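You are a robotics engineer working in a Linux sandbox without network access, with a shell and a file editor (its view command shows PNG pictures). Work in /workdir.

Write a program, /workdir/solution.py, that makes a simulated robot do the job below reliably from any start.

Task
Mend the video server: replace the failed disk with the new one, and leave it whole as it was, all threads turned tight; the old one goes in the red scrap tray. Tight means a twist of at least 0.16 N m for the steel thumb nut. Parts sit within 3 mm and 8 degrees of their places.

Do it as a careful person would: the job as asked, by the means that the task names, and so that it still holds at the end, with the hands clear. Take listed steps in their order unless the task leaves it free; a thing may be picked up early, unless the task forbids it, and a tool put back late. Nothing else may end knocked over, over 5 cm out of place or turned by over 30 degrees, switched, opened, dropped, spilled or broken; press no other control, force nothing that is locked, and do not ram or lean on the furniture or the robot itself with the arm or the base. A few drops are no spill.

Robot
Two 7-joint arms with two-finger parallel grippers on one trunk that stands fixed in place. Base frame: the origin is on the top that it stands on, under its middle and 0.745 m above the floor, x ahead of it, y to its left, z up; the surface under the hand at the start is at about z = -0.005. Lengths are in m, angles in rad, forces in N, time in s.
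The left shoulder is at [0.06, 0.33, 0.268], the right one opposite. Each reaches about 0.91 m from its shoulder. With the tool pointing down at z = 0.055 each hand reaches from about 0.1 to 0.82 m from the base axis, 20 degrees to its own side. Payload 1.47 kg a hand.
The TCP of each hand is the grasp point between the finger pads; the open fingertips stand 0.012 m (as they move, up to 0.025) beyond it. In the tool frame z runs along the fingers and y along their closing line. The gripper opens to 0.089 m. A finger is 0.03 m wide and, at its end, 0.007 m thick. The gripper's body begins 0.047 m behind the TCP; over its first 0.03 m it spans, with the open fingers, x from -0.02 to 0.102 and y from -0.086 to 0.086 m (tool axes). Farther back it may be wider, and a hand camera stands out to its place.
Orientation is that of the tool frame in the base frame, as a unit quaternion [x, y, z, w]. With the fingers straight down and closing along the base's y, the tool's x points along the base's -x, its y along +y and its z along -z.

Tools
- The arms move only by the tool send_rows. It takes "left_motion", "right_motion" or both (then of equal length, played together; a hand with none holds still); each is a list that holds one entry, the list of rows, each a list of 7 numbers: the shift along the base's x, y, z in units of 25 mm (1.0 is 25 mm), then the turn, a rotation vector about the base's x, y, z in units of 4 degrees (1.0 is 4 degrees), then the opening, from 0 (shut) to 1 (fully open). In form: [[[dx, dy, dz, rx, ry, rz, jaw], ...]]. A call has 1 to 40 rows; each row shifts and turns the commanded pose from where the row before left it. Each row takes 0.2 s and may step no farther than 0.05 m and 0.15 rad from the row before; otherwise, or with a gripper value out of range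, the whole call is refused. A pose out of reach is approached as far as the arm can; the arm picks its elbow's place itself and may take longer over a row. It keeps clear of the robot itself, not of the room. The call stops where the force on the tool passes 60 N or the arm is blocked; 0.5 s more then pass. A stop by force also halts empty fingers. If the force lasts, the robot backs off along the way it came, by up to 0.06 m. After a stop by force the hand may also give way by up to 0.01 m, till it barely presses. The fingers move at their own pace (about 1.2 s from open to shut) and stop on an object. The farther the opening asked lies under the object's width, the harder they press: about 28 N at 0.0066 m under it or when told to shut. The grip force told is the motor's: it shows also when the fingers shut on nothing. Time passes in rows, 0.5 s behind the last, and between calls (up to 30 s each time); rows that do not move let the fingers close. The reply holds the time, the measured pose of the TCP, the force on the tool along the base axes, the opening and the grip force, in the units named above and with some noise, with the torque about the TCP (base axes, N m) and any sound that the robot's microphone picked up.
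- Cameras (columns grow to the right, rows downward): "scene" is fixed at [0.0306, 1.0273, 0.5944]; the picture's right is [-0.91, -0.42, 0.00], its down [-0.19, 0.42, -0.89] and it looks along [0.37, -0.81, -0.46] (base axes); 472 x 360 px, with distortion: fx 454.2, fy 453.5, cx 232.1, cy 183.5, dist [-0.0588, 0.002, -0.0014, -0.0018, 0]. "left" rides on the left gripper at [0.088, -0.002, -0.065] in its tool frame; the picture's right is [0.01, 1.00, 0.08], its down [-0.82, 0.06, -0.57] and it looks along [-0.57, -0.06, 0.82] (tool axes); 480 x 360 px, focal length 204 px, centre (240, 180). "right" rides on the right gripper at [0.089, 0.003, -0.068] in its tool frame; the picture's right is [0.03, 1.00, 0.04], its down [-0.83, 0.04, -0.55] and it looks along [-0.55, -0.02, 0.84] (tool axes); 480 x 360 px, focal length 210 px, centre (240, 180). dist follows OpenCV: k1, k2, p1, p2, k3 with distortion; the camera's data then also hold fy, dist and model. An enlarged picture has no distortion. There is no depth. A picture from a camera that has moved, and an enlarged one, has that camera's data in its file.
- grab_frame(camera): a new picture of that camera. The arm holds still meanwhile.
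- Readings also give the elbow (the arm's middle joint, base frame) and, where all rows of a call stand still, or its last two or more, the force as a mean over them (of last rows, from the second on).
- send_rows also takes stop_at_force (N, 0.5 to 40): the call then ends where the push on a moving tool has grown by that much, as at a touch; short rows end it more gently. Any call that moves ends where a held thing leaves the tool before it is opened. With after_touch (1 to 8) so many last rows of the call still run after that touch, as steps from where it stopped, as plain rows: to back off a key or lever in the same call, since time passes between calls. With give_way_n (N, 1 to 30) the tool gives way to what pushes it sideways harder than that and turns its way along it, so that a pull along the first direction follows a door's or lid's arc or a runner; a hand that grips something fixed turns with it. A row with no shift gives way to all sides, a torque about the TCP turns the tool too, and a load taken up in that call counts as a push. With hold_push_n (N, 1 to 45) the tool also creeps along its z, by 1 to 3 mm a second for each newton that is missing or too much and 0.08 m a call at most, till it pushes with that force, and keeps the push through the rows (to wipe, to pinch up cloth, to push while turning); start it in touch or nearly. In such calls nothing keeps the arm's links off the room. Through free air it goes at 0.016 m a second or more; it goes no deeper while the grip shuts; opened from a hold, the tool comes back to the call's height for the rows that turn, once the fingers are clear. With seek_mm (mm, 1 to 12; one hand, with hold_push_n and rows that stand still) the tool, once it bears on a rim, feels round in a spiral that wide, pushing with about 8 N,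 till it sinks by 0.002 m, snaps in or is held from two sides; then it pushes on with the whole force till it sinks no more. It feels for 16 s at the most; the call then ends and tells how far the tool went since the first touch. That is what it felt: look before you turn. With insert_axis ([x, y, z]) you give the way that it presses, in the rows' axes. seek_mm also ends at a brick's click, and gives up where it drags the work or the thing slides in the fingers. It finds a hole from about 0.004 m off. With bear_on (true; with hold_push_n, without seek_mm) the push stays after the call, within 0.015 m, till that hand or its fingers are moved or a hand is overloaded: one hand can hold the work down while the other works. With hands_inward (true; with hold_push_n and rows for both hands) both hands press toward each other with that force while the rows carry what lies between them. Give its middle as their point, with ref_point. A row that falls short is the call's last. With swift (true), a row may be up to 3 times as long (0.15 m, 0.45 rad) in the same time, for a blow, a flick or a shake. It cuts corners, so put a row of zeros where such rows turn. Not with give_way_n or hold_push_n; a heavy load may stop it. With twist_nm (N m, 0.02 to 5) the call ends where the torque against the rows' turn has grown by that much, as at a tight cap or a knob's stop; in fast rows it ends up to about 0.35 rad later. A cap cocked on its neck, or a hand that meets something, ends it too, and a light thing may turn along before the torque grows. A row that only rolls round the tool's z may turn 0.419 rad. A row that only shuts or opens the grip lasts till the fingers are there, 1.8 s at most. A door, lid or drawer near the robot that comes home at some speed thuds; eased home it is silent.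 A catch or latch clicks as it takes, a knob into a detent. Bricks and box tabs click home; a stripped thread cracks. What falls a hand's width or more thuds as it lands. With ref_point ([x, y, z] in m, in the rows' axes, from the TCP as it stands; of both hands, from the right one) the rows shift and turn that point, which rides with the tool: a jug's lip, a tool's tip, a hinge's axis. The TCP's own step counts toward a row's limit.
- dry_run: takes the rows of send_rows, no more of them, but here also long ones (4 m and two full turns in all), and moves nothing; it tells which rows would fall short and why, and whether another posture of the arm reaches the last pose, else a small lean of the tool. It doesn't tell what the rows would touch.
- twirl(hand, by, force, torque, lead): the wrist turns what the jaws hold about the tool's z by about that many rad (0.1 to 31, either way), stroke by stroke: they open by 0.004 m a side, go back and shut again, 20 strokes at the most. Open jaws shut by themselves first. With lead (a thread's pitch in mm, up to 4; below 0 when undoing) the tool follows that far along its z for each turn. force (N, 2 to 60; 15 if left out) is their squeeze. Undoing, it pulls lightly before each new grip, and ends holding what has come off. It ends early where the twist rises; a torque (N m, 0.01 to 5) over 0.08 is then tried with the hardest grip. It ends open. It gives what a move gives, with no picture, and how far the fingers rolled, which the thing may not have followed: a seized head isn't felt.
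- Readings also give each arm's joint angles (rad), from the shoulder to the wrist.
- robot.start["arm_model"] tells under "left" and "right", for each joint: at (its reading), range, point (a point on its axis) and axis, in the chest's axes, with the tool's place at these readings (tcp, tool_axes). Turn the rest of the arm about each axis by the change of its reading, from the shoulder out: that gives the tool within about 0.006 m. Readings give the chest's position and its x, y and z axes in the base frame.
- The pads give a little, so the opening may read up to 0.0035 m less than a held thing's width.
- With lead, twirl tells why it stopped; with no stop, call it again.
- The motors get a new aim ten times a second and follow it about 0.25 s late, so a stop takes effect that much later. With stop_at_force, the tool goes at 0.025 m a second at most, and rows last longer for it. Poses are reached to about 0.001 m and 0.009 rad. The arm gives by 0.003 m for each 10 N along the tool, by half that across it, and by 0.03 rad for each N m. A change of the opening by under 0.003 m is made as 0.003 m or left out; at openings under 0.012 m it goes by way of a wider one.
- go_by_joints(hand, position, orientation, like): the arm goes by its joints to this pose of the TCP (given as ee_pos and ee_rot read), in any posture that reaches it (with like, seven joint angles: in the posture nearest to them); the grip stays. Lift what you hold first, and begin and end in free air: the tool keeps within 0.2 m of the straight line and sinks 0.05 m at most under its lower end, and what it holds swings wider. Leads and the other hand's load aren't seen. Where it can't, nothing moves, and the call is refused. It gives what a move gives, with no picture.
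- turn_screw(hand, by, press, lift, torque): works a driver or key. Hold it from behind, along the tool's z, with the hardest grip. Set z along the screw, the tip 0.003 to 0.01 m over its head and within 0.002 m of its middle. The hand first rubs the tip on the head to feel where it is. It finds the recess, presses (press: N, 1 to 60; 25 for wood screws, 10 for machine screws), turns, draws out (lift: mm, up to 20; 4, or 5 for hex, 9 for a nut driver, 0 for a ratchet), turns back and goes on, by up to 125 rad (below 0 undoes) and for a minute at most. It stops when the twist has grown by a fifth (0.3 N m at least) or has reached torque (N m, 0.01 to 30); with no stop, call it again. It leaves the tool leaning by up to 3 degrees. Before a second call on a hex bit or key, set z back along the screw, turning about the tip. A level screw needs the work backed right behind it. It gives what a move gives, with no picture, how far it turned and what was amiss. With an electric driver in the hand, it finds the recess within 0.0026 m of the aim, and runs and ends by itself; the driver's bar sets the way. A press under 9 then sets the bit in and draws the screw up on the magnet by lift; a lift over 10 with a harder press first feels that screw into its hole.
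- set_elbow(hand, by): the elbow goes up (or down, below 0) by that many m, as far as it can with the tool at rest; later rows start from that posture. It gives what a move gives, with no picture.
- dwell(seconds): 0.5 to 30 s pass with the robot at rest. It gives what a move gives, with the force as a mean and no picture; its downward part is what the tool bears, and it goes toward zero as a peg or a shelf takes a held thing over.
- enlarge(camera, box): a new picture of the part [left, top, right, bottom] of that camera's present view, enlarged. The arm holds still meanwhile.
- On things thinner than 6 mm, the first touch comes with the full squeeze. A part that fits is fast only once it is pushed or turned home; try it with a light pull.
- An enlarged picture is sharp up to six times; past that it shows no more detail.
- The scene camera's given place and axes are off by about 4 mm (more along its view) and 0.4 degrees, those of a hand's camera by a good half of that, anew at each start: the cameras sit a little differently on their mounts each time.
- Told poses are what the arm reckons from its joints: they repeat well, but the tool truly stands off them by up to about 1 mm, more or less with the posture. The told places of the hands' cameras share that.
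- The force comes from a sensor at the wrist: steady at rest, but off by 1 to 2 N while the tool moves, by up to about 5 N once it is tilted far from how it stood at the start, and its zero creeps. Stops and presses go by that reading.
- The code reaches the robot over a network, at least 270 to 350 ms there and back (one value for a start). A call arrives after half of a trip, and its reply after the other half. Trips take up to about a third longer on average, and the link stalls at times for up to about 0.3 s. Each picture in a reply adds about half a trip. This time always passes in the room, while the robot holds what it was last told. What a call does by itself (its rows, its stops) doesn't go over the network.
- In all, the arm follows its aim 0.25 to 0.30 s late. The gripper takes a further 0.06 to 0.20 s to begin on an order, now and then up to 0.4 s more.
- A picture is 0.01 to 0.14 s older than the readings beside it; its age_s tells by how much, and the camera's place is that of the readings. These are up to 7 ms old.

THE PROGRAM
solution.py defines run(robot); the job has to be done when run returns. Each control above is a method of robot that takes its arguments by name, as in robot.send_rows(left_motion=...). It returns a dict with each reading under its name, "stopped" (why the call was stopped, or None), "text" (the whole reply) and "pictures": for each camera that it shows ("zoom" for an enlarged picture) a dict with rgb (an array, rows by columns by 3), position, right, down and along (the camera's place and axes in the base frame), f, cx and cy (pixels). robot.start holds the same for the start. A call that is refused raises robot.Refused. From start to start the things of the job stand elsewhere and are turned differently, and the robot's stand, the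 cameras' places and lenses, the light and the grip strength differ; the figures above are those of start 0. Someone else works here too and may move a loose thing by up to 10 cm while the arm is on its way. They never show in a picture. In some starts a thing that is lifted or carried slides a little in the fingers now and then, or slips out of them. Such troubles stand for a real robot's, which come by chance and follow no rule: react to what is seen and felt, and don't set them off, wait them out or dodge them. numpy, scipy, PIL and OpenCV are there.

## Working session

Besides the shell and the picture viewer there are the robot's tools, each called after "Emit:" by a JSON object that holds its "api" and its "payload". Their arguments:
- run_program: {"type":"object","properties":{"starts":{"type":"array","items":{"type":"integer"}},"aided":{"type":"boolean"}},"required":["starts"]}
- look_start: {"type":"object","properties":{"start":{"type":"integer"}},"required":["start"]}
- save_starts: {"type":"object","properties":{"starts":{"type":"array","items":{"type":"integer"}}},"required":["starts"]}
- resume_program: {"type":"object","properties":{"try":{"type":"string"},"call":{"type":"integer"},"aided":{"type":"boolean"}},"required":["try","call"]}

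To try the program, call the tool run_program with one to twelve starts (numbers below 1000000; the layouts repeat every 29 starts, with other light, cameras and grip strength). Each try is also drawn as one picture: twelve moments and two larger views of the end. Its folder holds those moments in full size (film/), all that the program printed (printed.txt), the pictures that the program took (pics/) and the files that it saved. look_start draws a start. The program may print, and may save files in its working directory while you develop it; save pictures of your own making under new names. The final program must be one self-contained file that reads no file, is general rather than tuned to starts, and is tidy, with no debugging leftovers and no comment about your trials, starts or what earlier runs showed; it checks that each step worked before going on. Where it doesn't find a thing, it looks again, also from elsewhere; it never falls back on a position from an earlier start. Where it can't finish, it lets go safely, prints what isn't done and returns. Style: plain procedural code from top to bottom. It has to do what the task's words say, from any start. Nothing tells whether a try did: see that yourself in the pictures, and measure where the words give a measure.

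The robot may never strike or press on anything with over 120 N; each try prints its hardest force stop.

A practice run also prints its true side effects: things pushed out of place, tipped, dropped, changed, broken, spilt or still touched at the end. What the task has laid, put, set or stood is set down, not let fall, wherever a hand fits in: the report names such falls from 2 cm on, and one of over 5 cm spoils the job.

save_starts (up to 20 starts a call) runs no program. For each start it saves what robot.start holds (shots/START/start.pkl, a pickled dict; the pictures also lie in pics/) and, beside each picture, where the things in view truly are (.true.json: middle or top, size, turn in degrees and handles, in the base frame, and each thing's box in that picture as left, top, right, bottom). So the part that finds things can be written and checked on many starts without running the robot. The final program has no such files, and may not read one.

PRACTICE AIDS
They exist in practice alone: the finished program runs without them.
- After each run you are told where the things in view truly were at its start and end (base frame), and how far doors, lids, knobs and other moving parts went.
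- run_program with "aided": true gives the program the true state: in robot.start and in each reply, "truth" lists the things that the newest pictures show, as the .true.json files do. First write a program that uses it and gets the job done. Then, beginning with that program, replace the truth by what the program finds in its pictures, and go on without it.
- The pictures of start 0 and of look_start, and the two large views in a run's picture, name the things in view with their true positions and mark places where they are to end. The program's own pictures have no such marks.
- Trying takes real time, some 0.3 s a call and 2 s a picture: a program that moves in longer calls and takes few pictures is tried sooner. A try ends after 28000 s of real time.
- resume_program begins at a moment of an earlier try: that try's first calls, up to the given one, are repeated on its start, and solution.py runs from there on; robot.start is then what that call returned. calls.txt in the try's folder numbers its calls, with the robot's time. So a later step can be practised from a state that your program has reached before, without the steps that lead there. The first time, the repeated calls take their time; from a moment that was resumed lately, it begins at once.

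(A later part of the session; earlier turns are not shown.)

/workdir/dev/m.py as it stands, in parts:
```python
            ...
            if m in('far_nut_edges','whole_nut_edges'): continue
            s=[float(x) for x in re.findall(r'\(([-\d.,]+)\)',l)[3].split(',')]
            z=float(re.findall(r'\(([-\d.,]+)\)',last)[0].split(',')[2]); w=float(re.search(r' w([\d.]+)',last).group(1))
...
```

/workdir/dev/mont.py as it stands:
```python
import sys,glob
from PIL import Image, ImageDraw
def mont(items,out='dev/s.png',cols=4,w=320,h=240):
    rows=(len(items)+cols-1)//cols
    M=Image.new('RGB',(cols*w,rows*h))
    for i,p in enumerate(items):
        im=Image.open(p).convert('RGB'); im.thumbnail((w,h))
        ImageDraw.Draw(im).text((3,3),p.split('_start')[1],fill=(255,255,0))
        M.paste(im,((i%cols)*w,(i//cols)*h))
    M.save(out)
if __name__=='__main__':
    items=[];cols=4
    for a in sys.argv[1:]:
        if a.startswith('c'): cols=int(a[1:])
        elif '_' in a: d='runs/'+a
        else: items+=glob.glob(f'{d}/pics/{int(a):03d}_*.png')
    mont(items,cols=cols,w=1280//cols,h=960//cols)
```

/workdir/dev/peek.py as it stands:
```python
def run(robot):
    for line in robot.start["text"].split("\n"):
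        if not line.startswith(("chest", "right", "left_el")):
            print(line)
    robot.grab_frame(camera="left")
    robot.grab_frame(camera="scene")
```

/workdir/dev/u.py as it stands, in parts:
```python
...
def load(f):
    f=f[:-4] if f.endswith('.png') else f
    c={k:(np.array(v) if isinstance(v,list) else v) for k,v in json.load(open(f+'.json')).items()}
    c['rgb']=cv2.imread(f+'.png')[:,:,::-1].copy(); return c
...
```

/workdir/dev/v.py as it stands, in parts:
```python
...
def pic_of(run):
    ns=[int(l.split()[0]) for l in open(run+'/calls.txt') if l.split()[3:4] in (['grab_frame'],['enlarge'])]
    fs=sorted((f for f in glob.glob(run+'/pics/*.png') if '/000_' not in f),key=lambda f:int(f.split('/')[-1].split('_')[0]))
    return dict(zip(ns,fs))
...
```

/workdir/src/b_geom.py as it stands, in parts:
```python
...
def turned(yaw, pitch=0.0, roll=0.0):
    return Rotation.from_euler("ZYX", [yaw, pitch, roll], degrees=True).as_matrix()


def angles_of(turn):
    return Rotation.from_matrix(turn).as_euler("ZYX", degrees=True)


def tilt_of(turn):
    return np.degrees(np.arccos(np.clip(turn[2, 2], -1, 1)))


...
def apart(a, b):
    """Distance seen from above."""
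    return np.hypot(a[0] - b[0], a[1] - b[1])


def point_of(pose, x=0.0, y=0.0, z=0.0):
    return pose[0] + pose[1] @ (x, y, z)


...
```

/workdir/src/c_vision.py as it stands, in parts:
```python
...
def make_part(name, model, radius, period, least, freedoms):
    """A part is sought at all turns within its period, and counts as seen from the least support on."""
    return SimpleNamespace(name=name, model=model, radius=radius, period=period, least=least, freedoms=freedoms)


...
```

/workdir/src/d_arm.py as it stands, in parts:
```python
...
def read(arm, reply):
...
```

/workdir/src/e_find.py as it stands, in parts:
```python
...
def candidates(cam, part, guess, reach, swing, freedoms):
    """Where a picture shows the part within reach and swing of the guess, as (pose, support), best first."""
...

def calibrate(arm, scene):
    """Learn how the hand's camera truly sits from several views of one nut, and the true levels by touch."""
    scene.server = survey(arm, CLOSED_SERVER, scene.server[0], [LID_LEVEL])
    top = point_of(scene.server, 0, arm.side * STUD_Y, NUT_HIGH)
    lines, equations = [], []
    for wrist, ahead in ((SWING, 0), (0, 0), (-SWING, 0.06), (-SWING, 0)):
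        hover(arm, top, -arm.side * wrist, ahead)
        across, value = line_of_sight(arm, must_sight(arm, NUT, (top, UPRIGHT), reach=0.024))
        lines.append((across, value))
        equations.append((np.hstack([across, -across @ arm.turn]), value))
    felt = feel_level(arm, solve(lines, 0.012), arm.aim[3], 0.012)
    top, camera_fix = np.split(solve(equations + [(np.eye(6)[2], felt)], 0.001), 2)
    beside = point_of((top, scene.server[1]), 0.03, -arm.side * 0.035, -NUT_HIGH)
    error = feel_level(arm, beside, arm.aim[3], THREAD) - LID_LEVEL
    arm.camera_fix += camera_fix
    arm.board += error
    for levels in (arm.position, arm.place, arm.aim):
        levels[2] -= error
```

View /workdir/dev/s.png

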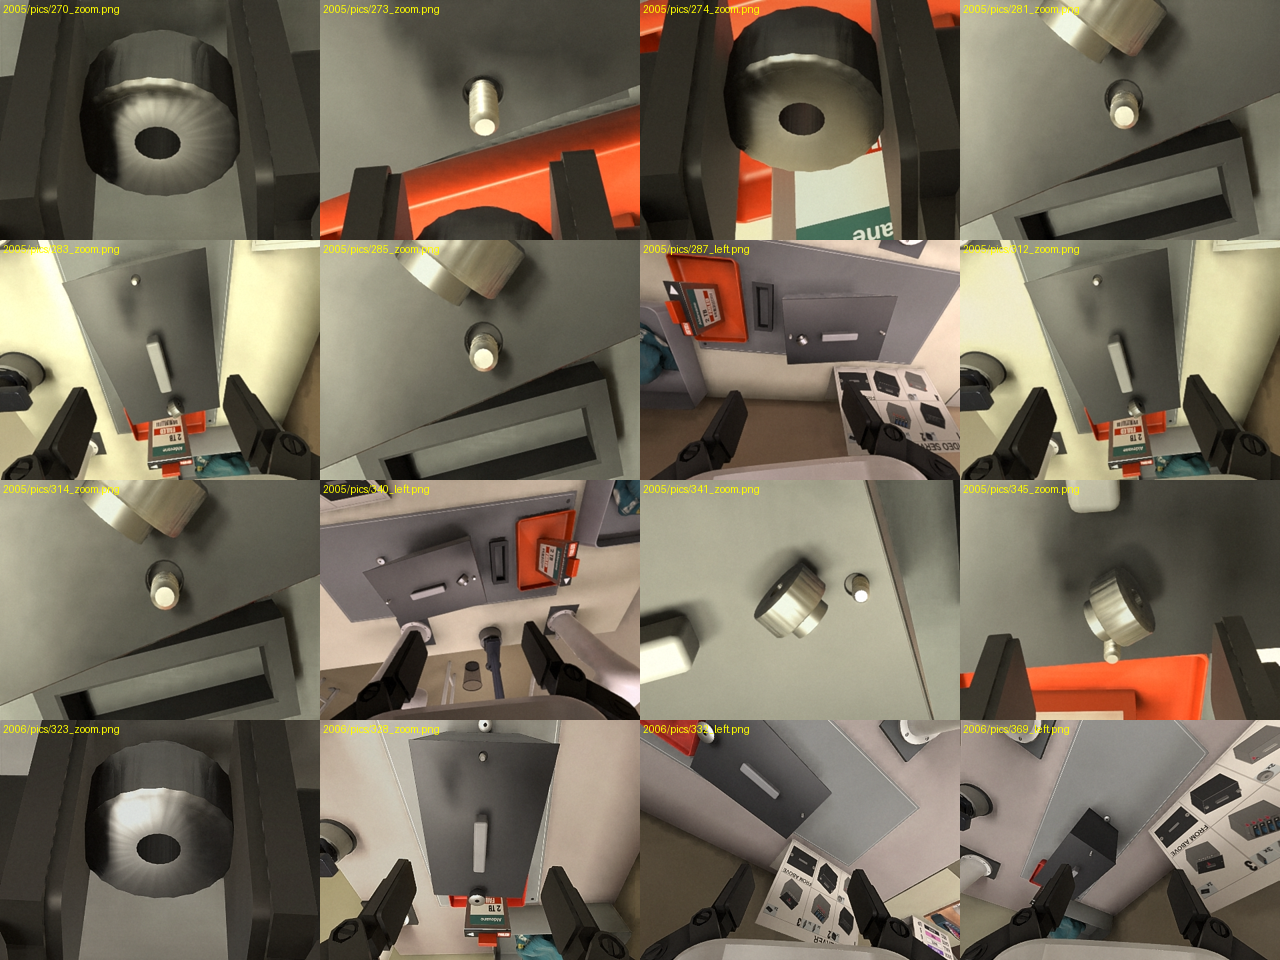

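```bash
cd /workdir && python3 dev/mont.py 036_start2002 282 286 291 298 036_start2003 253 254 258 261 262 266 280 284 036_start2005 317 036_start2006 347 370 375 && sed -n 205,245p runs/036_start2003/calls.txt | awk '{printf "%s:%s:%.1f ", $1, substr($4,1,1), $2-p; p=$2}'; echo; python3 - <<'E'
import json,glob,numpy as np
for s,ns in (('2002',[286,291,298,301]),('2003',[253,258,261,266,284,302]),('2005',[262,270,273,274,281,345,354]),('2006',[316,323])):
    for n in ns:
        f=glob.glob(f'/workdir/runs/036_start{s}/pics/{n}_*.json')[0]; j=json.load(open(f))
        j=j.get('camera',j)
        print(s,n,np.round(j['position'],4),np.round(j['along'],2))
E
```

```text
205:s:547.2 206:s:1.3 207:s:5.3 208:g:0.3 209:s:2.1 210:e:0.3 211:s:6.2 212:g:0.3 213:e:0.6 214:s:6.9 215:s:9.0 216:e:0.3 217:s:2.7 218:s:3.2 219:g:0.4 220:e:0.5 221:s:3.6 222:s:10.2 223:e:0.3 224:s:2.0 225:s:1.1 226:s:1.2 227:s:1.2 228:s:1.7 229:s:1.9 230:s:2.2 231:s:1.9 232:g:0.3 233:s:2.1 234:e:0.4 235:s:6.2 236:g:0.3 237:e:0.6 238:s:6.9 239:s:9.2 240:e:0.3 241:s:1.9 242:s:1.6 243:s:1.1 244:s:1.9 245:s:1.7 
2002 286 [0.2978 0.4047 0.4325] [ 0.23 -0.38 -0.9 ]
2002 291 [0.36  0.418 0.13 ] [-0.09 -0.44 -0.89]
2002 298 [0.3599 0.4182 0.1029] [-0.08 -0.44 -0.89]
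2002 301 [0.3773 0.1309 0.3228] [-0.09 -0.43 -0.9 ]
2003 253 [0.2776 0.2452 0.441 ] [ 0.33  0.4  -0.85]
2003 258 [0.3045 0.3957 0.1382] [ 0.03 -0.52 -0.85]
2003 261 [0.4213 0.3047 0.4405] [-0.52 -0.   -0.85]
2003 266 [0.2147 0.376  0.1381] [ 0.03 -0.52 -0.85]
2003 284 [0.217  0.3765 0.1386] [ 0.03 -0.52 -0.85]
2003 302 [0.2174 0.3762 0.1378] [ 0.03 -0.52 -0.85]
2005 262 [0.3027 0.426  0.139 ] [ 0.13 -0.47 -0.87]
2005 270 [0.3027 0.4268 0.1113] [ 0.13 -0.47 -0.87]
2005 273 [0.3783 0.1407 0.3304] [-0.03 -0.5  -0.87]
2005 274 [0.3783 0.1408 0.3304] [-0.03 -0.49 -0.87]
2005 281 [0.3713 0.0808 0.3311] [-0.03 -0.49 -0.87]
2005 345 [0.3511 0.164  0.3285] [ 0.12 -0.48 -0.87]
2005 354 [0.376  0.1625 0.3281] [-0.   -0.49 -0.87]
2006 316 [0.4251 0.4098 0.1291] [-0.05 -0.51 -0.86]
2006 323 [0.4243 0.4114 0.1024] [-0.05 -0.51 -0.86]
```

View /workdir/dev/s.png

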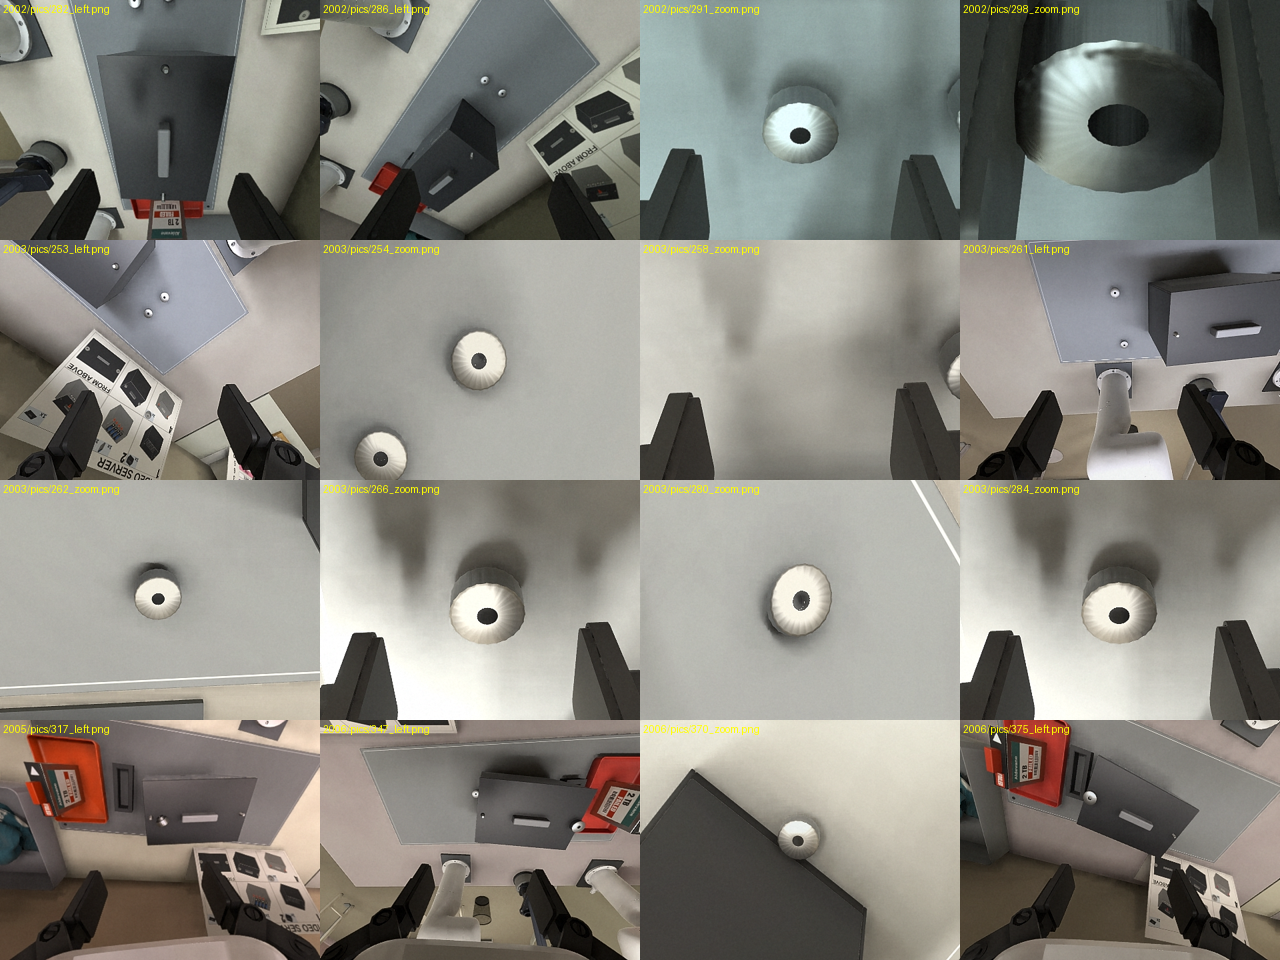

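Emit:
{"api": "resume_program", "payload": {"try": "036_start2005", "call": 234}}

```text
start 2005: the program ran to its end; ended at 607 s after 2 calls; force stops 1, the hardest at 67 N; side effects: the hand isn't clear of nvr disk3; picture: runs/038_start2005/film.png
truly, at the start (base frame, m): server lid middle [0.346, 0.146, 0.205], turned -78.0 degrees; new disk middle [0.348, -0.03, 0.093], turned 94.0 degrees; steel thumb nut middle [0.327, 0.238, 0.204], turned -78.0 degrees; steel thumb nut middle [0.365, 0.054, 0.204], turned -78.0 degrees; red scrap tray top [0.364, -0.17, 0.012], turned 97.0 degrees; red scrap tray middle [0.364, -0.17, 0.025], turned 97.0 degrees; teal t-shirt middle [0.56, -0.432, 0.043], its own corners (two of the hem, then the upper outer ends) [[0.568, -0.561, 0.004], [0.536, -0.422, 0.004], [0.693, -0.523, 0.003], [0.504, -0.512, 0.003]], the middle of its top edge [0.583, -0.298, 0.007], 13% lying open; video server middle [0.346, 0.146, 0.108], turned -78.0 degrees; grey tote middle [0.581, -0.431, 0.044], turned 4.0 degrees
truly, at the end (base frame, m): server lid middle [0.346, 0.147, 0.205], turned -78.0 degrees; steel thumb nut middle [0.364, 0.076, 0.208], turned -49.0 degrees; failed disk middle [0.363, -0.171, 0.096], turned -84.0 degrees; red scrap tray top [0.364, -0.17, 0.012], turned 97.0 degrees; video server middle [0.346, 0.146, 0.108], turned -78.0 degrees; grey kitting board middle [0.336, 0.159, 0.023], turned -86.0 degrees; red scrap tray middle [0.364, -0.17, 0.025], turned 97.0 degrees; teal t-shirt middle [0.56, -0.432, 0.043], its own corners (two of the hem, then the upper outer ends) [[0.568, -0.561, 0.004], [0.536, -0.422, 0.004], [0.693, -0.523, 0.003], [0.504, -0.512, 0.003]], the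 middle of its top edge [0.583, -0.298, 0.007], 13% lying open; grey tote middle [0.581, -0.431, 0.044], turned 4.0 degrees
time_s: 605.6
left_ee_pos: [0.366, 0.0582, 0.2275]
left_ee_rot: [0.749, 0.663, 0.001, 0.002]
left_wrist_force: [-0.2, -0.3, -0.2]
left_mean force: [-0.25, -0.16, 0.38]
left_ft_torque: [0.05, -0.03, -0.01]
left_grip_width: 0.0357
left_grip_force: 0.0
left_joint angles: [-0.143, -0.293, 0.805, 2.25, 0.234, 1.105, 1.981]
left joints allow a turn about the tool's z of: [5.236, -1.571]
stops so far: 1, the hardest at 67 N
```

```bash
cd /workdir; python3 dev/mont.py c3 036_start2002 284 301 309 286 311 335
```

```text
(no output)
```

View /workdir/dev/s.png

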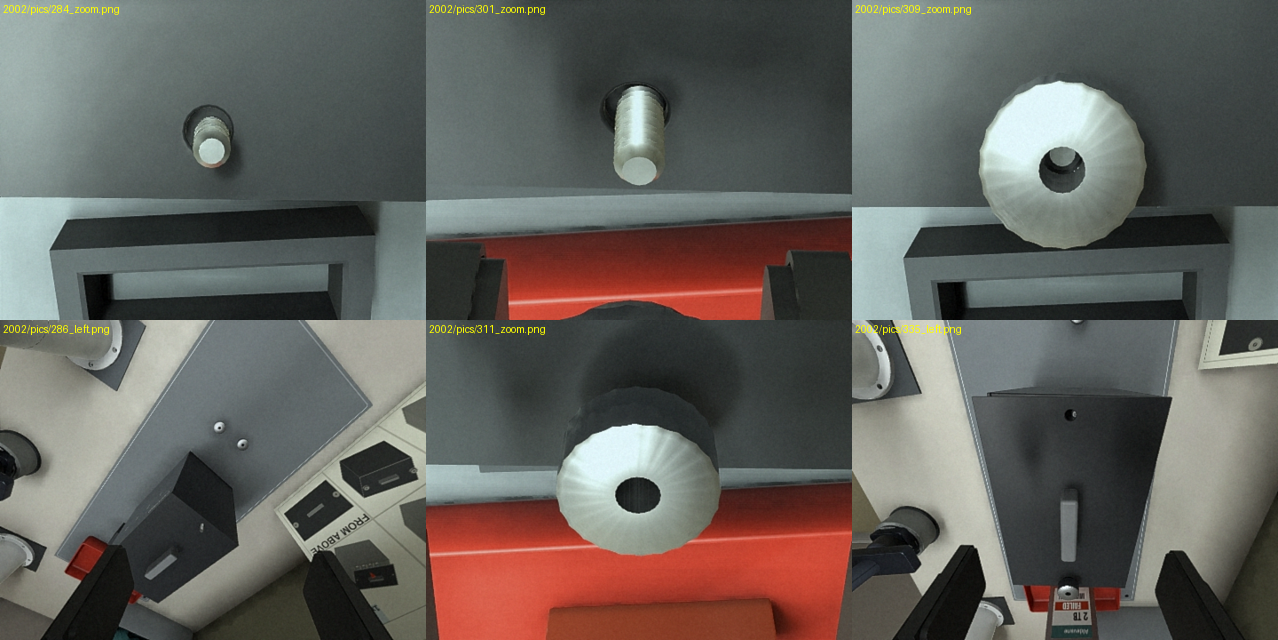

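Emit:
{"api": "resume_program", "payload": {"try": "036_start2005", "call": 232}}

```text
start 2005: the program ran to its end; ended at 604 s after 2 calls; force stops 1, the hardest at 67 N; side effects: nvr nut1 is still touched; picture: runs/039_start2005/film.png
truly, at the start (base frame, m): server lid middle [0.346, 0.146, 0.205], turned -78.0 degrees; new disk middle [0.348, -0.03, 0.093], turned 94.0 degrees; steel thumb nut middle [0.327, 0.238, 0.204], turned -78.0 degrees; steel thumb nut middle [0.365, 0.054, 0.204], turned -78.0 degrees; red scrap tray top [0.364, -0.17, 0.012], turned 97.0 degrees; red scrap tray middle [0.364, -0.17, 0.025], turned 97.0 degrees; teal t-shirt middle [0.56, -0.432, 0.043], its own corners (two of the hem, then the upper outer ends) [[0.568, -0.561, 0.004], [0.536, -0.422, 0.004], [0.693, -0.523, 0.003], [0.504, -0.512, 0.003]], the middle of its top edge [0.583, -0.298, 0.007], 13% lying open; video server middle [0.346, 0.146, 0.108], turned -78.0 degrees; grey tote middle [0.581, -0.431, 0.044], turned 4.0 degrees
truly, at the end (base frame, m): server lid middle [0.346, 0.147, 0.205], turned -78.0 degrees; steel thumb nut middle [0.366, 0.058, 0.215], turned 10.0 degrees; failed disk middle [0.363, -0.171, 0.096], turned -84.0 degrees; red scrap tray top [0.364, -0.17, 0.012], turned 97.0 degrees; video server middle [0.346, 0.146, 0.108], turned -78.0 degrees; grey kitting board middle [0.336, 0.159, 0.023], turned -86.0 degrees; red scrap tray middle [0.364, -0.17, 0.025], turned 97.0 degrees; teal t-shirt middle [0.56, -0.432, 0.043], its own corners (two of the hem, then the upper outer ends) [[0.568, -0.561, 0.004], [0.536, -0.422, 0.004], [0.693, -0.523, 0.003], [0.504, -0.512, 0.003]], the middle of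 its top edge [0.583, -0.298, 0.007], 13% lying open; grey tote middle [0.581, -0.431, 0.044], turned 4.0 degrees
time_s: 603.0
left_ee_pos: [0.3658, 0.0584, 0.2288]
left_ee_rot: [0.749, 0.663, 0.001, 0.001]
left_wrist_force: [-0.3, 0.0, 0.0]
left_ft_torque: [0.03, 0.0, 0.0]
left_grip_width: 0.0237
left_grip_force: 28.3
left_joint angles: [-0.143, -0.295, 0.803, 2.248, 0.236, 1.112, 1.981]
left joints allow a turn about the tool's z of: [5.236, -1.571]
stops so far: 1, the hardest at 67 N
stopped in row 6 (left hand): the force on the tool changed by as much as was asked; the commanded pose now lies on the row's line, as far along as the tool got
```

Emit:
{"api": "resume_program", "payload": {"try": "036_start2002", "call": 254}}

```text
start 2002: the program ran to its end; ended at 663 s after 2 calls; force stops 0; side effects: nvr nut1 is still touched; picture: runs/040_start2002/film.png
truly, at the start (base frame, m): server lid middle [0.377, 0.136, 0.202], turned -98.0 degrees; new disk middle [0.352, -0.056, 0.09], turned 85.0 degrees; steel thumb nut middle [0.391, 0.229, 0.201], turned -98.0 degrees; steel thumb nut middle [0.364, 0.043, 0.201], turned -98.0 degrees; red scrap tray top [0.34, -0.2, 0.009], turned 88.0 degrees; terminal block middle [0.468, 0.326, 0.748], turned -95.0 degrees; relay middle [0.425, -0.087, 0.749], turned -95.0 degrees; terminal block middle [0.471, 0.363, 0.748], turned -95.0 degrees; brass thumb nut middle [0.419, -0.157, 0.743], turned -95.0 degrees; video server middle [0.377, 0.136, 0.105], turned -98.0 degrees; steel power box middle [0.552, 0.119, 0.773], turned -95.0 degrees; green kitting board middle [0.552, 0.119, 0.735], turned -95.0 degrees; terminal block middle [0.474, 0.4, 0.748], turned -95.0 degrees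; terminal block middle [0.477, 0.437, 0.748], turned -95.0 degrees; red scrap tray middle [0.34, -0.2, 0.022], turned 88.0 degrees; terminal block middle [0.48, 0.474, 0.748], turned -95.0 degrees
truly, at the end (base frame, m): server lid middle [0.377, 0.137, 0.202], turned -98.0 degrees; steel thumb nut middle [0.408, 0.331, 0.013], turned -28.0 degrees; steel thumb nut middle [0.347, 0.331, 0.023], turned -5.0 degrees; failed disk middle [0.34, -0.201, 0.094], turned -92.0 degrees; red scrap tray top [0.34, -0.2, 0.009], turned 88.0 degrees; video server middle [0.377, 0.136, 0.105], turned -98.0 degrees; grey kitting board middle [0.367, 0.133, 0.02], turned -95.0 degrees; red scrap tray middle [0.34, -0.2, 0.022], turned 88.0 degrees; server leaflet middle [0.693, 0.445, 0.128], turned -94.0 degrees; teal t-shirt middle [0.502, -0.485, 0.04], its own corners (two of the hem, then the upper outer ends) [[0.491, -0.613, 0.001], [0.48, -0.471, 0.0], [0.62, -0.594, 0.0], [0.436, -0.555, 0.0]], the middle of its top edge [0.545, -0.355, 0.004], 13% lying open; grey tote middle [0.523, -0.486, 0.039], turned -5.0 degrees
6.00 times; it has an f, cx and cy of its own
```

Emit:
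{"api": "resume_program", "payload": {"try": "036_start2002", "call": 255}}

```text
start 2002: the program ran to its end; ended at 666 s after 2 calls; force stops 0; side effects: nvr nut1 is still touched; picture: runs/041_start2002/film.png
truly, at the start (base frame, m): server lid middle [0.377, 0.136, 0.202], turned -98.0 degrees; new disk middle [0.352, -0.056, 0.09], turned 85.0 degrees; steel thumb nut middle [0.391, 0.229, 0.201], turned -98.0 degrees; steel thumb nut middle [0.364, 0.043, 0.201], turned -98.0 degrees; red scrap tray top [0.34, -0.2, 0.009], turned 88.0 degrees; terminal block middle [0.468, 0.326, 0.748], turned -95.0 degrees; relay middle [0.425, -0.087, 0.749], turned -95.0 degrees; terminal block middle [0.471, 0.363, 0.748], turned -95.0 degrees; brass thumb nut middle [0.419, -0.157, 0.743], turned -95.0 degrees; video server middle [0.377, 0.136, 0.105], turned -98.0 degrees; steel power box middle [0.552, 0.119, 0.773], turned -95.0 degrees; green kitting board middle [0.552, 0.119, 0.735], turned -95.0 degrees; terminal block middle [0.474, 0.4, 0.748], turned -95.0 degrees; terminal block middle [0.477, 0.437, 0.748], turned -95.0 degrees; red scrap tray middle [0.34, -0.2, 0.022], turned 88.0 degrees; terminal block middle [0.48, 0.474, 0.748], turned -95.0 degrees
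truly, at the end (base frame, m): server lid middle [0.377, 0.137, 0.202], turned -98.0 degrees; steel thumb nut middle [0.408, 0.331, 0.013], turned -28.0 degrees; steel thumb nut middle [0.347, 0.331, 0.243], turned -5.0 degrees; failed disk middle [0.34, -0.201, 0.094], turned -92.0 degrees; red scrap tray top [0.34, -0.2, 0.009], turned 88.0 degrees; video server middle [0.377, 0.136, 0.105], turned -98.0 degrees; grey kitting board middle [0.367, 0.133, 0.02], turned -95.0 degrees; red scrap tray middle [0.34, -0.2, 0.022], turned 88.0 degrees; teal t-shirt middle [0.502, -0.485, 0.04], its own corners (two of the hem, then the upper outer ends) [[0.491, -0.613, 0.001], [0.48, -0.471, 0.0], [0.62, -0.594, 0.0], [0.436, -0.555, 0.0]], the middle of its top edge [0.545, -0.355, 0.004], 13% lying open; server leaflet middle [0.693, 0.445, 0.128], turned -94.0 degrees; grey tote middle [0.523, -0.486, 0.039], turned -5.0 degrees
time_s: 665.0
left_ee_pos: [0.3468, 0.3308, 0.261]
left_ee_rot: [0.754, 0.657, -0.001, 0.0]
left_wrist_force: [-0.2, -0.2, -0.4]
left_ft_torque: [0.03, -0.03, -0.01]
left_grip_width: 0.0241
left_grip_force: 28.1
left_joint angles: [0.131, -0.668, -0.108, 2.524, -0.068, 1.286, 1.499]
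left joints allow a turn about the tool's z of: [5.934, -3.142]
```

```bash
cd /workdir; for d in runs/02[678]_* runs/030*; do grep -h "V bore_edges" $d/log.txt | sed -E 's/.* d(\([^)]*\)).*\(([0-9.]+),.*/\1/' | sed 's/,0.0)/)/;s/,-0.0)/)/' | tr '\n' ' '; echo -n '| '; done; echo; cat > solution.py <<'E'
import numpy as np
from scipy.spatial.transform import Rotation
def run(robot):
    for line in robot.start["text"].split("\n"):
        if not line.startswith(("chest", "right")):
            print(line)
    print([j["range"] for j in robot.start["arm_model"]["left"]["joints"]] if "arm_model" in robot.start and "joints" in robot.start["arm_model"]["left"] else "")
    p0 = np.array(robot.start["left_ee_pos"]); r0 = Rotation.from_quat(robot.start["left_ee_rot"])
    out = open("probe.txt", "w")
    def probe(x, y, yaw, pitch):
        R = Rotation.from_euler("ZYX", [yaw, pitch, 0], degrees=True) * Rotation.from_matrix(np.diag([-1., 1, -1]))
        rows = [[0, 0, (0.26 - p0[2]) / .025, 0, 0, 0, .4],
                [(x - p0[0]) / .025, (y - p0[1]) / .025, 0, *((R * r0.inv()).as_rotvec(degrees=True) / 4), .4],
                [0, 0, (0.028 - 0.26) / .025, 0, 0, 0, .4]]
        r = robot.dry_run(left_motion=[rows])
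        print(x, y, yaw, pitch, "|".join(l for l in r["text"].split("\n") if not l.startswith(("chest", "right_", "left_", "time"))), [k for k in r if not k.startswith(("left_","right_"))], file=out, flush=True)
    for x in (0.18, 0.2, 0.22, 0.24, 0.26, 0.28):
        for yaw, pitch in ((270, 0), (180, 0), (180, -25), (225, -25), (270, -25), (360, 25)):
            probe(x, 0.31, yaw, pitch)
    for y in (0.2, 0.1, 0.0, -0.1):
        for x in (0.16, 0.22, 0.28):
            for yaw, pitch in ((360, 0), (360, -25), (300, -25)):
                probe(x, y, yaw, pitch)
E
```

```text
| (-0.3,0.4) (0.0,0.0) (-0.1,0.1) (0.0,0.1) | (0.5,-0.1) (-0.0,0.1) (-0.0,-0.2) (0.2) | (-0.0,-1.7) (-0.0,0.4) (-0.2,-1.6) (-0.1,0.3) | (0.9,-1.1) (0.0) (0.9,-1.4) (0.2,0.1) | (-0.3,-1.7) (0.0,0.3) (-0.3,-1.3) (0.2,-0.4) | (0.3,-1.2) (-0.1,0.2) (0.0,-1.1) (0.0,0.0) | (0.2,-1.4) (-0.1,-0.1) (0.3,-0.4) (-0.0,0.2) | (-0.2,0.7) (0.0) (0.0,0.3) (0.0,0.3) | (-0.1,-0.7) (-0.1,0.4) (-0.3) (0.1,0.0) | (0.2,-0.3) (0.7,1.9) (0.3,-1.0) (0.0,0.0) (0.1,-1.0) (0.0,0.2) | (-0.0,-1.3) (0.6,1.5) (-0.2,-1.3) (0.0,0.2) (-0.4,-1.0) (-0.0,0.1) | (0.1,-1.6) (-0.1,0.3) (0.3,-0.3) (-0.0,0.2) | (-0.2,0.8) (-0.1,0.3) (0.1,1.2) (0.1,0.2) | (0.2,-1.9) (-0.1,0.4) (-0.0,-2.8) (0.1,0.2) | (0.0,-1.4) (1.1,3.2) (0.1,-1.2) (0.0,0.2) (0.2,-1.6) (0.1,0.2) | (0.5,-0.3) (-0.2,-0.1) (0.2,-0.6) (-0.2,0.3) | (0.0,0.1) (-0.1,0.2) (-0.2,-0.4) (0.1,0.0) | (0.4,-0.8) (0.0,0.3) (0.1,-1.4) (0.2,0.3) | (0.1,-1.3) (0.2,-0.1) (0.0,-0.4) (0.1,0.0) | (-0.2,-0.7) (0.0,0.2) (0.4,-1.7) (0.0,0.3) | (-0.0,-1.3) (-0.1,0.1) (0.0,-1.5) (-0.0,0.3) | (-0.1,-0.7) (-0.1,0.3) (0.0,-1.9) (-0.0,0.2) | (0.0,0.2) (-0.1,0.1) (-0.1,-0.5) (-0.0,0.2) | (0.2,-1.6) (-0.0,0.4) (-0.6,-1.2) (-0.0,0.1) | (0.2,-0.8) (-0.0) (0.3,-2.2) (0.1,0.4) | (0.3,-1.8) (-0.0,-0.2) (0.1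,-0.9) (-0.0,0.0) | (-0.6,-1.6) (-0.1,0.1) (-0.2,0.1) (0.1,-0.1) | (0.2,0.4) (0.0,-0.1) (-0.2,-0.5) (0.1,0.1) | (-0.0,-1.0) (0.0,0.3) (0.4,-1.0) (-0.0,0.3) | (0.2,-0.8) (0.0,0.0) (0.8,-1.5) (0.0,0.3) | (-0.2,-0.3) (0.2,-0.4) (-0.1,0.2) (0.0,0.1) (0.5,0.1) (-0.1,-0.5) (-0.0,0.2) | (0.3,-0.4) (0.0) (0.3,-0.1) (-0.0,0.1) | (0.0,-1.2) (0.0,0.4) (-0.1,-1.0) (0.2,0.1) | (-0.2,-0.4) (-0.1,0.3) (-0.2,0.3) (0.0,0.1) | (-0.4,-2.1) (0.0,0.2) (-0.6,-0.8) (-0.0,-0.1) | (-0.2,0.1) (-0.1,0.5) (-0.2,-0.2) (0.0,0.2) | 
```

Emit:
{"api": "resume_program", "payload": {"try": "036_start2003", "call": 225}}

```text
start 2003: the program ran to its end; ended at 628 s after 72 calls; force stops 0; side effects: the hand isn't clear of nvr nut1; picture: runs/042_start2003/film.png
truly, at the start (base frame, m): server lid middle [0.325, 0.114, 0.203], turned -86.0 degrees; new disk middle [0.32, -0.104, 0.091], turned 90.0 degrees; steel thumb nut middle [0.319, 0.208, 0.202], turned -86.0 degrees; steel thumb nut middle [0.331, 0.02, 0.202], turned -86.0 degrees; red scrap tray top [0.309, -0.252, 0.01], turned 90.0 degrees; video server middle [0.325, 0.114, 0.106], turned -86.0 degrees; red scrap tray middle [0.309, -0.252, 0.023], turned 90.0 degrees; grey kitting board middle [0.32, 0.086, 0.021], turned -90.0 degrees
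truly, at the end (base frame, m): server lid middle [0.325, 0.114, 0.203], turned -86.0 degrees; new disk middle [0.326, 0.096, 0.103], turned -86.0 degrees; steel thumb nut middle [0.366, 0.31, 0.014], turned -1.0 degrees; steel thumb nut middle [0.218, 0.29, 0.014], turned 17.0 degrees; failed disk middle [0.306, -0.255, 0.094], turned -90.0 degrees; red scrap tray top [0.309, -0.252, 0.01], turned 90.0 degrees; video server middle [0.325, 0.114, 0.106], turned -86.0 degrees; grey kitting board middle [0.32, 0.086, 0.021], turned -90.0 degrees; red scrap tray middle [0.309, -0.252, 0.023], turned 90.0 degrees; teal t-shirt middle [0.506, -0.518, 0.041], its own corners (two of the hem, then the upper outer ends) [[0.505, -0.647, 0.002], [0.483, -0.507, 0.001], [0.633, -0.617, 0.001], [0.445, -0.594, 0.001]], the middle of its top edge [0.537, -0.386, 0.004], 13% lying open; server leaflet middle [0.611, 0.449, 0.129], turned -89.0 degrees; grey tote middle [0.526, -0.518, 0.039], turned 0.0 degrees
time_s: 603.8
left_ee_pos: [0.2194, 0.2899, 0.0618]
left_ee_rot: [0.686, 0.728, 0.002, -0.002]
left_wrist_force: [0.2, 0.4, 0.2]
left_ft_torque: [-0.07, 0.04, -0.01]
left_grip_width: 0.036
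left_grip_force: 0.1
left_joint angles: [1.07, -2.018, -1.398, 3.161, -1.393, 2.019, 2.721]
left_elbow: [-0.023, 0.5901, 0.1501]
left hand out of reach, approached as far as the arm can: row 1 (row 1: joint 2, 4 at its end (1 is at the shoulder); short by 0.008 m and 0.0 rad)
left joints allow a turn about the tool's z of: [4.538, -0.349]
```

```bash
cd /workdir && cp old/solution_final_029.py solution.py; f=$(ls -d runs/04*_start2003 | tail -1)/probe.txt; head -3 $f; tail -1 $f; wc $f
```

```text
0.18 0.31 270 0 left hand would fall short: row 2, 3 (row 2: the arm would meet the robot's body; short by 0.011 m and 0.017 rad; no clear posture reaches the last pose from here; it does with the tool turned by [0.0, 0.524, 0.0] rad about the base axes) ['stopped', 'text', 'left hand would fall short', 'pictures']
0.18 0.31 180 0 left hand would fall short: row 3 (row 3: the arm would meet the robot's body; short by 0.19 m and 0.0 rad; no clear posture reaches the last pose from here; it does with the tool turned by [-0.192, 0.192, 0.0] rad about the base axes) ['stopped', 'text', 'left hand would fall short', 'pictures']
0.18 0.31 180 -25 every row is in reach ['stopped', 'text', 'every row is in reach', 'pictures']
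0.28 -0.1 300 -25 every row is in reach ['stopped', 'text', 'every row is in reach', 'pictures']
   72  2440 13167 runs/042_start2003/probe.txt
```

```bash
cd /workdir && python3 - <<'E'
import re
last=None
for l in open('runs/042_start2003/probe.txt'):
    s=l.split(); key=tuple(s[:2])
    if key!=last: print(); print(*key,end=': '); last=key
    if 'every row' in l: r='ok'
    else:
        r=('body' if 'body' in l else 'j'+''.join(re.findall(r'joint ([\d, ]+) at',l)[:1]).replace(', ',''))+' '+re.findall(r'short by ([\d.]+)',l)[0]+('' if 'no clear' in l or 'no posture' in l else '*')
    print(f'[{s[2]},{s[3]}] {r}',end='  ')
E
echo; grep -h "out of reach" runs/02[5-8]*/log.txt | cut -c1-200 | head
```

```text
0.18 0.31: [270,0] body 0.011  [180,0] body 0.19  [180,-25] ok  [225,-25] ok  [270,-25] body 0.015  [360,25] body 0.174  
0.2 0.31: [270,0] body 0.209  [180,0] j24 0.07*  [180,-25] ok  [225,-25] ok  [270,-25] body 0.226  [360,25] ok  
0.22 0.31: [270,0] j24 0.036*  [180,0] j24 0.036*  [180,-25] ok  [225,-25] ok  [270,-25] ok  [360,25] ok  
0.24 0.31: [270,0] ok  [180,0] ok  [180,-25] ok  [225,-25] ok  [270,-25] ok  [360,25] ok  
0.26 0.31: [270,0] ok  [180,0] ok  [180,-25] ok  [225,-25] ok  [270,-25] ok  [360,25] ok  
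0.28 0.31: [270,0] ok  [180,0] ok  [180,-25] ok  [225,-25] ok  [270,-25] ok  [360,25] ok  
0.16 0.2: [360,0] body 0.225*  [360,-25] body 0.067*  [300,-25] body 0.039  
0.22 0.2: [360,0] body 0.194*  [360,-25] body 0.022  [300,-25] j47 0.161  
0.28 0.2: [360,0] body 0.047*  [360,-25] body 0.17*  [300,-25] body 0.091*  
0.16 0.1: [360,0] j27 0.149*  [360,-25] body 0.062*  [300,-25] body 0.151*  
0.22 0.1: [360,0] j27 0.064*  [360,-25] j27 0.004*  [300,-25] body 0.116*  
0.28 0.1: [360,0] body 0.184*  [360,-25] j27 0.182*  [300,-25] ok  
0.16 0.0: [360,0] body 0.04*  [360,-25] j27 0.044  [300,-25] ok  
0.22 0.0: [360,0] body 0.038*  [360,-25] body 0.035*  [300,-25] ok  
0.28 0.0: [360,0] body 0.037*  [360,-25] body 0.036*  [300,-25] ok  
0.16 -0.1: [360,0] body 0.096*  [360,-25] body 0.093*  [300,-25] ok  
0.22 -0.1: [360,0] body 0.09*  [360,-25] body 0.09*  [300,-25] ok  
0.28 -0.1: [360,0] body 0.087*  [360,-25] body 0.087*  [300,-25] ok  
```

```bash
cd /workdir && cat > dev/load.py <<'E'
import glob, json, re, os, sys, numpy as np
from PIL import Image
exec(''.join(open(f).read() for f in sorted(glob.glob('/workdir/src/*.py'))))
def tup(s): return np.array([float(x) for x in s.split(',')])
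def camof(png):
    j=json.load(open(png[:-4]+'.json')); j=j.get('camera',j)
    cam={k:np.array(j[k],float) for k in ('position','right','down','along')}
    cam.update({k:float(j[k]) for k in ('f','cx','cy')}); cam['rgb']=np.array(Image.open(png).convert('RGB'))
    return cam
def shots(d, model):
    """yields (name, cam, found pose, guess, hand pos, hand turn, support, context)"""
    calls=[int(l.split()[0]) for l in open(d+'/calls.txt') if l.split()[3] in ('grab_frame','enlarge')]
    pics=[p for p in sorted(glob.glob(d+'/pics/*.png'),key=lambda p:int(os.path.basename(p).split('_')[0])) if not os.path.basename(p).startswith('000')]
    if len(calls)!=len(pics): return
    pic=dict(zip(calls,pics)); fix={}; 
    for l in open(d+'/log.txt'):
        s=l.split()
        if len(s)<4 or not s[0].isdigit(): continue
        t=re.findall(r'\(([-\d.,]+)\)',l)
        if s[2]=='R' and s[3]=='calibrate': fix[s[4][0]]=(tup(t[0])/1000,float(s[-1])/1000)
        if s[2]=='M': arm=s[3]; pos=tup(t[0])/1000; turn=turned(*tup(t[1]))
        if s[2]=='V' and s[3]==model and arm in fix and int(s[0]) in pic:
            cam=camof(pic[int(s[0])]); cam['position']=cam['position']+turn@fix[arm][0]-fix[arm][1]*UP
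            p=tup(t[0])/1000
            yield pic[int(s[0])].replace('runs/','').replace('/pics/',':')[:-9], cam, (p,turned(*tup(t[2]))), p-tup(t[1])/1000, pos, turn, tup(t[3])[0]
E
cat > dev/t3.py <<'E'
exec(open('/workdir/dev/load.py').read())
rows=[]
for d in sorted(glob.glob('runs/02[5-8]_*')):
    if not os.path.exists(d+'/log.txt'): continue
    out=[]
    for name,cam,pose,guess,pos,turn,sup in shots(d,'bore_edges'):
        f=candidates(cam,NUT,(guess,UPRIGHT),0.005,6,SHIFT)
        if not f: out.append('none'); continue
        (p,_),s=f[0]
        r=(p-pose[0])@turn*1000
        rows.append([*r,s,sup]); out.append(f'{r[2]:.1f}/{s:.2f}')
    print(d[5:],' '.join(out),end=' | ')
rows=np.array(rows); print(); print(len(rows)); print(np.percentile(rows,[0,2,16,50,84,98,100],axis=0).round(2))
E
python3 dev/t3.py
```

```text
025_start29  | 025_start30 -2.0/0.65 -1.3/0.63 -2.0/0.69 -2.3/0.58 | 025_start31 -1.4/0.68 -1.3/0.69 -1.6/0.67 -1.8/0.62 | 025_start32 -3.6/0.65 -3.4/0.72 -2.7/0.68 -2.7/0.66 | 025_start33 -2.3/0.70 -1.7/0.66 -1.1/0.59 -1.8/0.66 -1.8/0.60 | 025_start34  | 025_start35  | 025_start36 -1.7/0.60 -1.9/0.62 -1.7/0.64 -1.0/0.62 -0.8/0.60 | 025_start37 -2.6/0.66 -3.0/0.65 -2.1/0.61 -3.1/0.68 -2.8/0.64 | 025_start38  | 025_start39 -1.9/0.63 -2.1/0.61 -2.0/0.60 -2.5/0.58 | 025_start41  | 026_start10  | 026_start14 none -1.7/0.54 none -2.1/0.57 | 026_start22 -2.4/0.55 -1.8/0.60 -1.8/0.51 -1.4/0.57 | 026_start27 -2.1/0.63 -1.8/0.62 -1.3/0.56 -1.0/0.61 | 026_start29 -1.5/0.68 -1.8/0.66 -2.5/0.66 -2.3/0.60 | 026_start30 -1.3/0.64 -1.4/0.62 -1.0/0.64 -1.0/0.61 | 026_start32 -2.2/0.66 -1.7/0.67 -1.8/0.65 -1.2/0.59 | 026_start33 -2.2/0.67 -1.9/0.60 -2.3/0.66 -2.5/0.61 | 026_start34 -1.8/0.56 -1.7/0.60 -1.6/0.53 -0.6/0.53 | 026_start35 -2.3/0.59 -2.5/0.66 -2.1/0.60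 -1.9/0.61 | 026_start36 -2.2/0.55 -3.2/0.61 -2.1/0.70 -2.0/0.62 -1.8/0.61 -1.9/0.61 | 026_start7 -1.9/0.64 -2.8/0.62 -1.6/0.67 -1.9/0.67 -1.3/0.64 -1.2/0.56 | 027_start100 -2.1/0.65 -1.6/0.60 -1.6/0.59 -1.6/0.64 | 027_start102 -2.6/0.59 -2.3/0.64 -1.8/0.61 -2.2/0.59 | 027_start103 -0.7/0.58 -0.7/0.64 -0.6/0.59 -0.6/0.56 | 027_start104 -1.3/0.61 -3.1/0.53 -1.3/0.63 -1.5/0.63 -0.7/0.58 -1.1/0.63 | 027_start105 -1.9/0.61 -2.1/0.60 -1.3/0.61 -1.8/0.54 | 027_start106 -2.5/0.65 -2.4/0.57 -2.0/0.61 -2.7/0.60 | 027_start107 -0.8/0.56 -0.9/0.62 -1.5/0.57 -1.1/0.56 | 027_start108 -1.8/0.59 -1.1/0.65 -1.4/0.54 -1.8/0.62 | 027_start110 -2.2/0.57 -1.0/0.64 0.1/0.63 -0.0/0.60 | 027_start111 -0.8/0.54 -0.8/0.55 -1.4/0.62 -1.5/0.62 | 027_start112 -1.5/0.60 -1.2/0.55 -1.1/0.52 -1.2/0.56 | 027_start113 -2.1/0.61 -2.1/0.51 -1.7/0.60 -1.5/0.51 | 028_start201 -1.4/0.62 -1.3/0.66 -2.3/0.67 -1.6/0.62 | 028_start202 -2.0/0.65 -1.0/0.65 -1.4/0.62 -1.2/0.60 | 028_start203 -2.4/0.65 -2.1/0.62 -2.3/0.62 -2.7/0.65 | 028_start204 -1.0/0.67 -0.6/0.68 -2.3/0.62 -1.6/0.60 | 028_start205 -2.6/0.66 -2.4/0.66 -2.8/0.64 -2.5/0.64 | 028_start206 -2.2/0.59 -2.3/0.65 -2.6/0.61 -1.7/0.58 | 028_start207 -2.1/0.61 -2.4/0.61 -1.7/0.59 -2.7/0.59 | 028_start208 -2.1/0.65 -2.3/0.62 -1.9/0.67 -2.1/0.67 -2.2/0.67 -1.9/0.62 -2.0/0.64 | 028_start209 -2.3/0.56 -1.8/0.64 -1.8/0.67 -1.5/0.60 | 028_start211 -2.0/0.68 -1.8/0.66 -2.1/0.63 -1.7/0.64 | 028_start212 -1.4/0.55 -1.9/0.57 -2.0/0.53 -1.9/0.58 | 028_start214 -1.9/0.58 -1.6/0.61 -2.0/0.61 -1.7/0.52 | 
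178
[[-0.05 -0.19 -3.56  0.51  0.76]
 [ 0.65 -0.15 -3.08  0.52  0.84]
 [ 1.3  -0.08 -2.38  0.57  0.89]
 [ 2.11  0.03 -1.83  0.62  0.91]
 [ 2.67  0.14 -1.21  0.66  0.92]
 [ 3.4   0.25 -0.62  0.69  0.93]
 [ 3.51  0.29  0.06  0.72  0.94]]
```

```bash
cd /workdir && cat > dev/t4.py <<'E'
exec(open('/workdir/dev/load.py').read())
rows=[]
P=make_part("lid", lid_edges, 0.125, 180, 0.3, FREE)
for d in sorted(glob.glob('runs/02[3-8]_*')):
    if not os.path.exists(d+'/log.txt'): continue
    for name,cam,pose,guess,pos,turn,sup in shots(d,'lid_edges'):
        if abs(guess[2]-LID_LEVEL)>0.001 or not 0.28<pos[2]<0.3 or sup<0.45: continue
        f=candidates(cam,P,(guess,turned(angles_of(pose[1])[0])),0.02,6,FREE)
        (p,R),s=f[0]
        r=[1000*apart(p,pose[0]),1000*(p[2]-LID_LEVEL),tilt_of(R),1000*max(point_of((p,R),y=y)[2]-LID_LEVEL for y in (STUD_Y,-STUD_Y)),s,sup]
        rows.append(r)
        if r[3]>3 or r[2]>1.5: print(name,np.round(r,2))
rows=np.array(rows); print(len(rows)); print(np.percentile(rows,[0,2,16,50,84,98,100],axis=0).round(2))
for n in ('282_left','335_left'):
    cam=camof(f'runs/036_start2002/pics/{n}.png'); cam['position']-=0.0055*UP
    for part in (P,make_part("lid", lid_edges, 0.125, 180, 0.1, SLIDE_SPIN)):
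        (p,R),s=candidates(cam,part,(np.array([.377,.136,LID_LEVEL]),turned(-8)),0.02,6,part.freedoms)[0]
        print(n,(p*1000).round(1),angles_of(R).round(1),round(s,2))
E
python3 dev/t4.py
```

```text
025_start36:143 [ 0.03  7.62  4.51 15.01  0.47  0.47]
025_start39:144 [ 0.09 14.97  0.66 16.04  0.61  0.61]
026_start10:166 [ 0.05 -4.27  5.42  3.4   0.45  0.45]
026_start10:188 [ 0.06 -3.86  5.34  3.8   0.44  0.45]
027_start110:064 [0.64 3.74 2.35 6.71 0.56 0.64]
027_start110:139 [0.05 4.41 2.63 6.75 0.57 0.57]
341
[[ 0.000e+00 -6.260e+00  1.000e-02 -4.370e+00  4.400e-01  4.500e-01]
 [ 2.000e-02 -1.920e+00  8.000e-02 -1.050e+00  4.800e-01  4.800e-01]
 [ 4.000e-02 -7.400e-01  1.500e-01 -4.600e-01  5.900e-01  5.800e-01]
 [ 1.000e-01 -2.500e-01  2.900e-01  7.000e-02  6.200e-01  6.100e-01]
 [ 1.800e-01  2.100e-01  4.500e-01  7.100e-01  6.500e-01  6.500e-01]
 [ 2.800e-01  1.060e+00  1.300e+00  2.580e+00  6.800e-01  6.800e-01]
 [ 6.400e-01  1.497e+01  5.420e+00  1.604e+01  7.000e-01  7.000e-01]]
282_left [378.8 140.6 191.4] [-7.9  0.  -0.1] 0.6
282_left [378.8 139.7 188. ] [-7.9  0.   0. ] 0.5
335_left [378.  140.9 199. ] [-7.3 -0.   3.9] 0.62
335_left [377.6 138.4 188. ] [-7.  0.  0.] 0.38
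```

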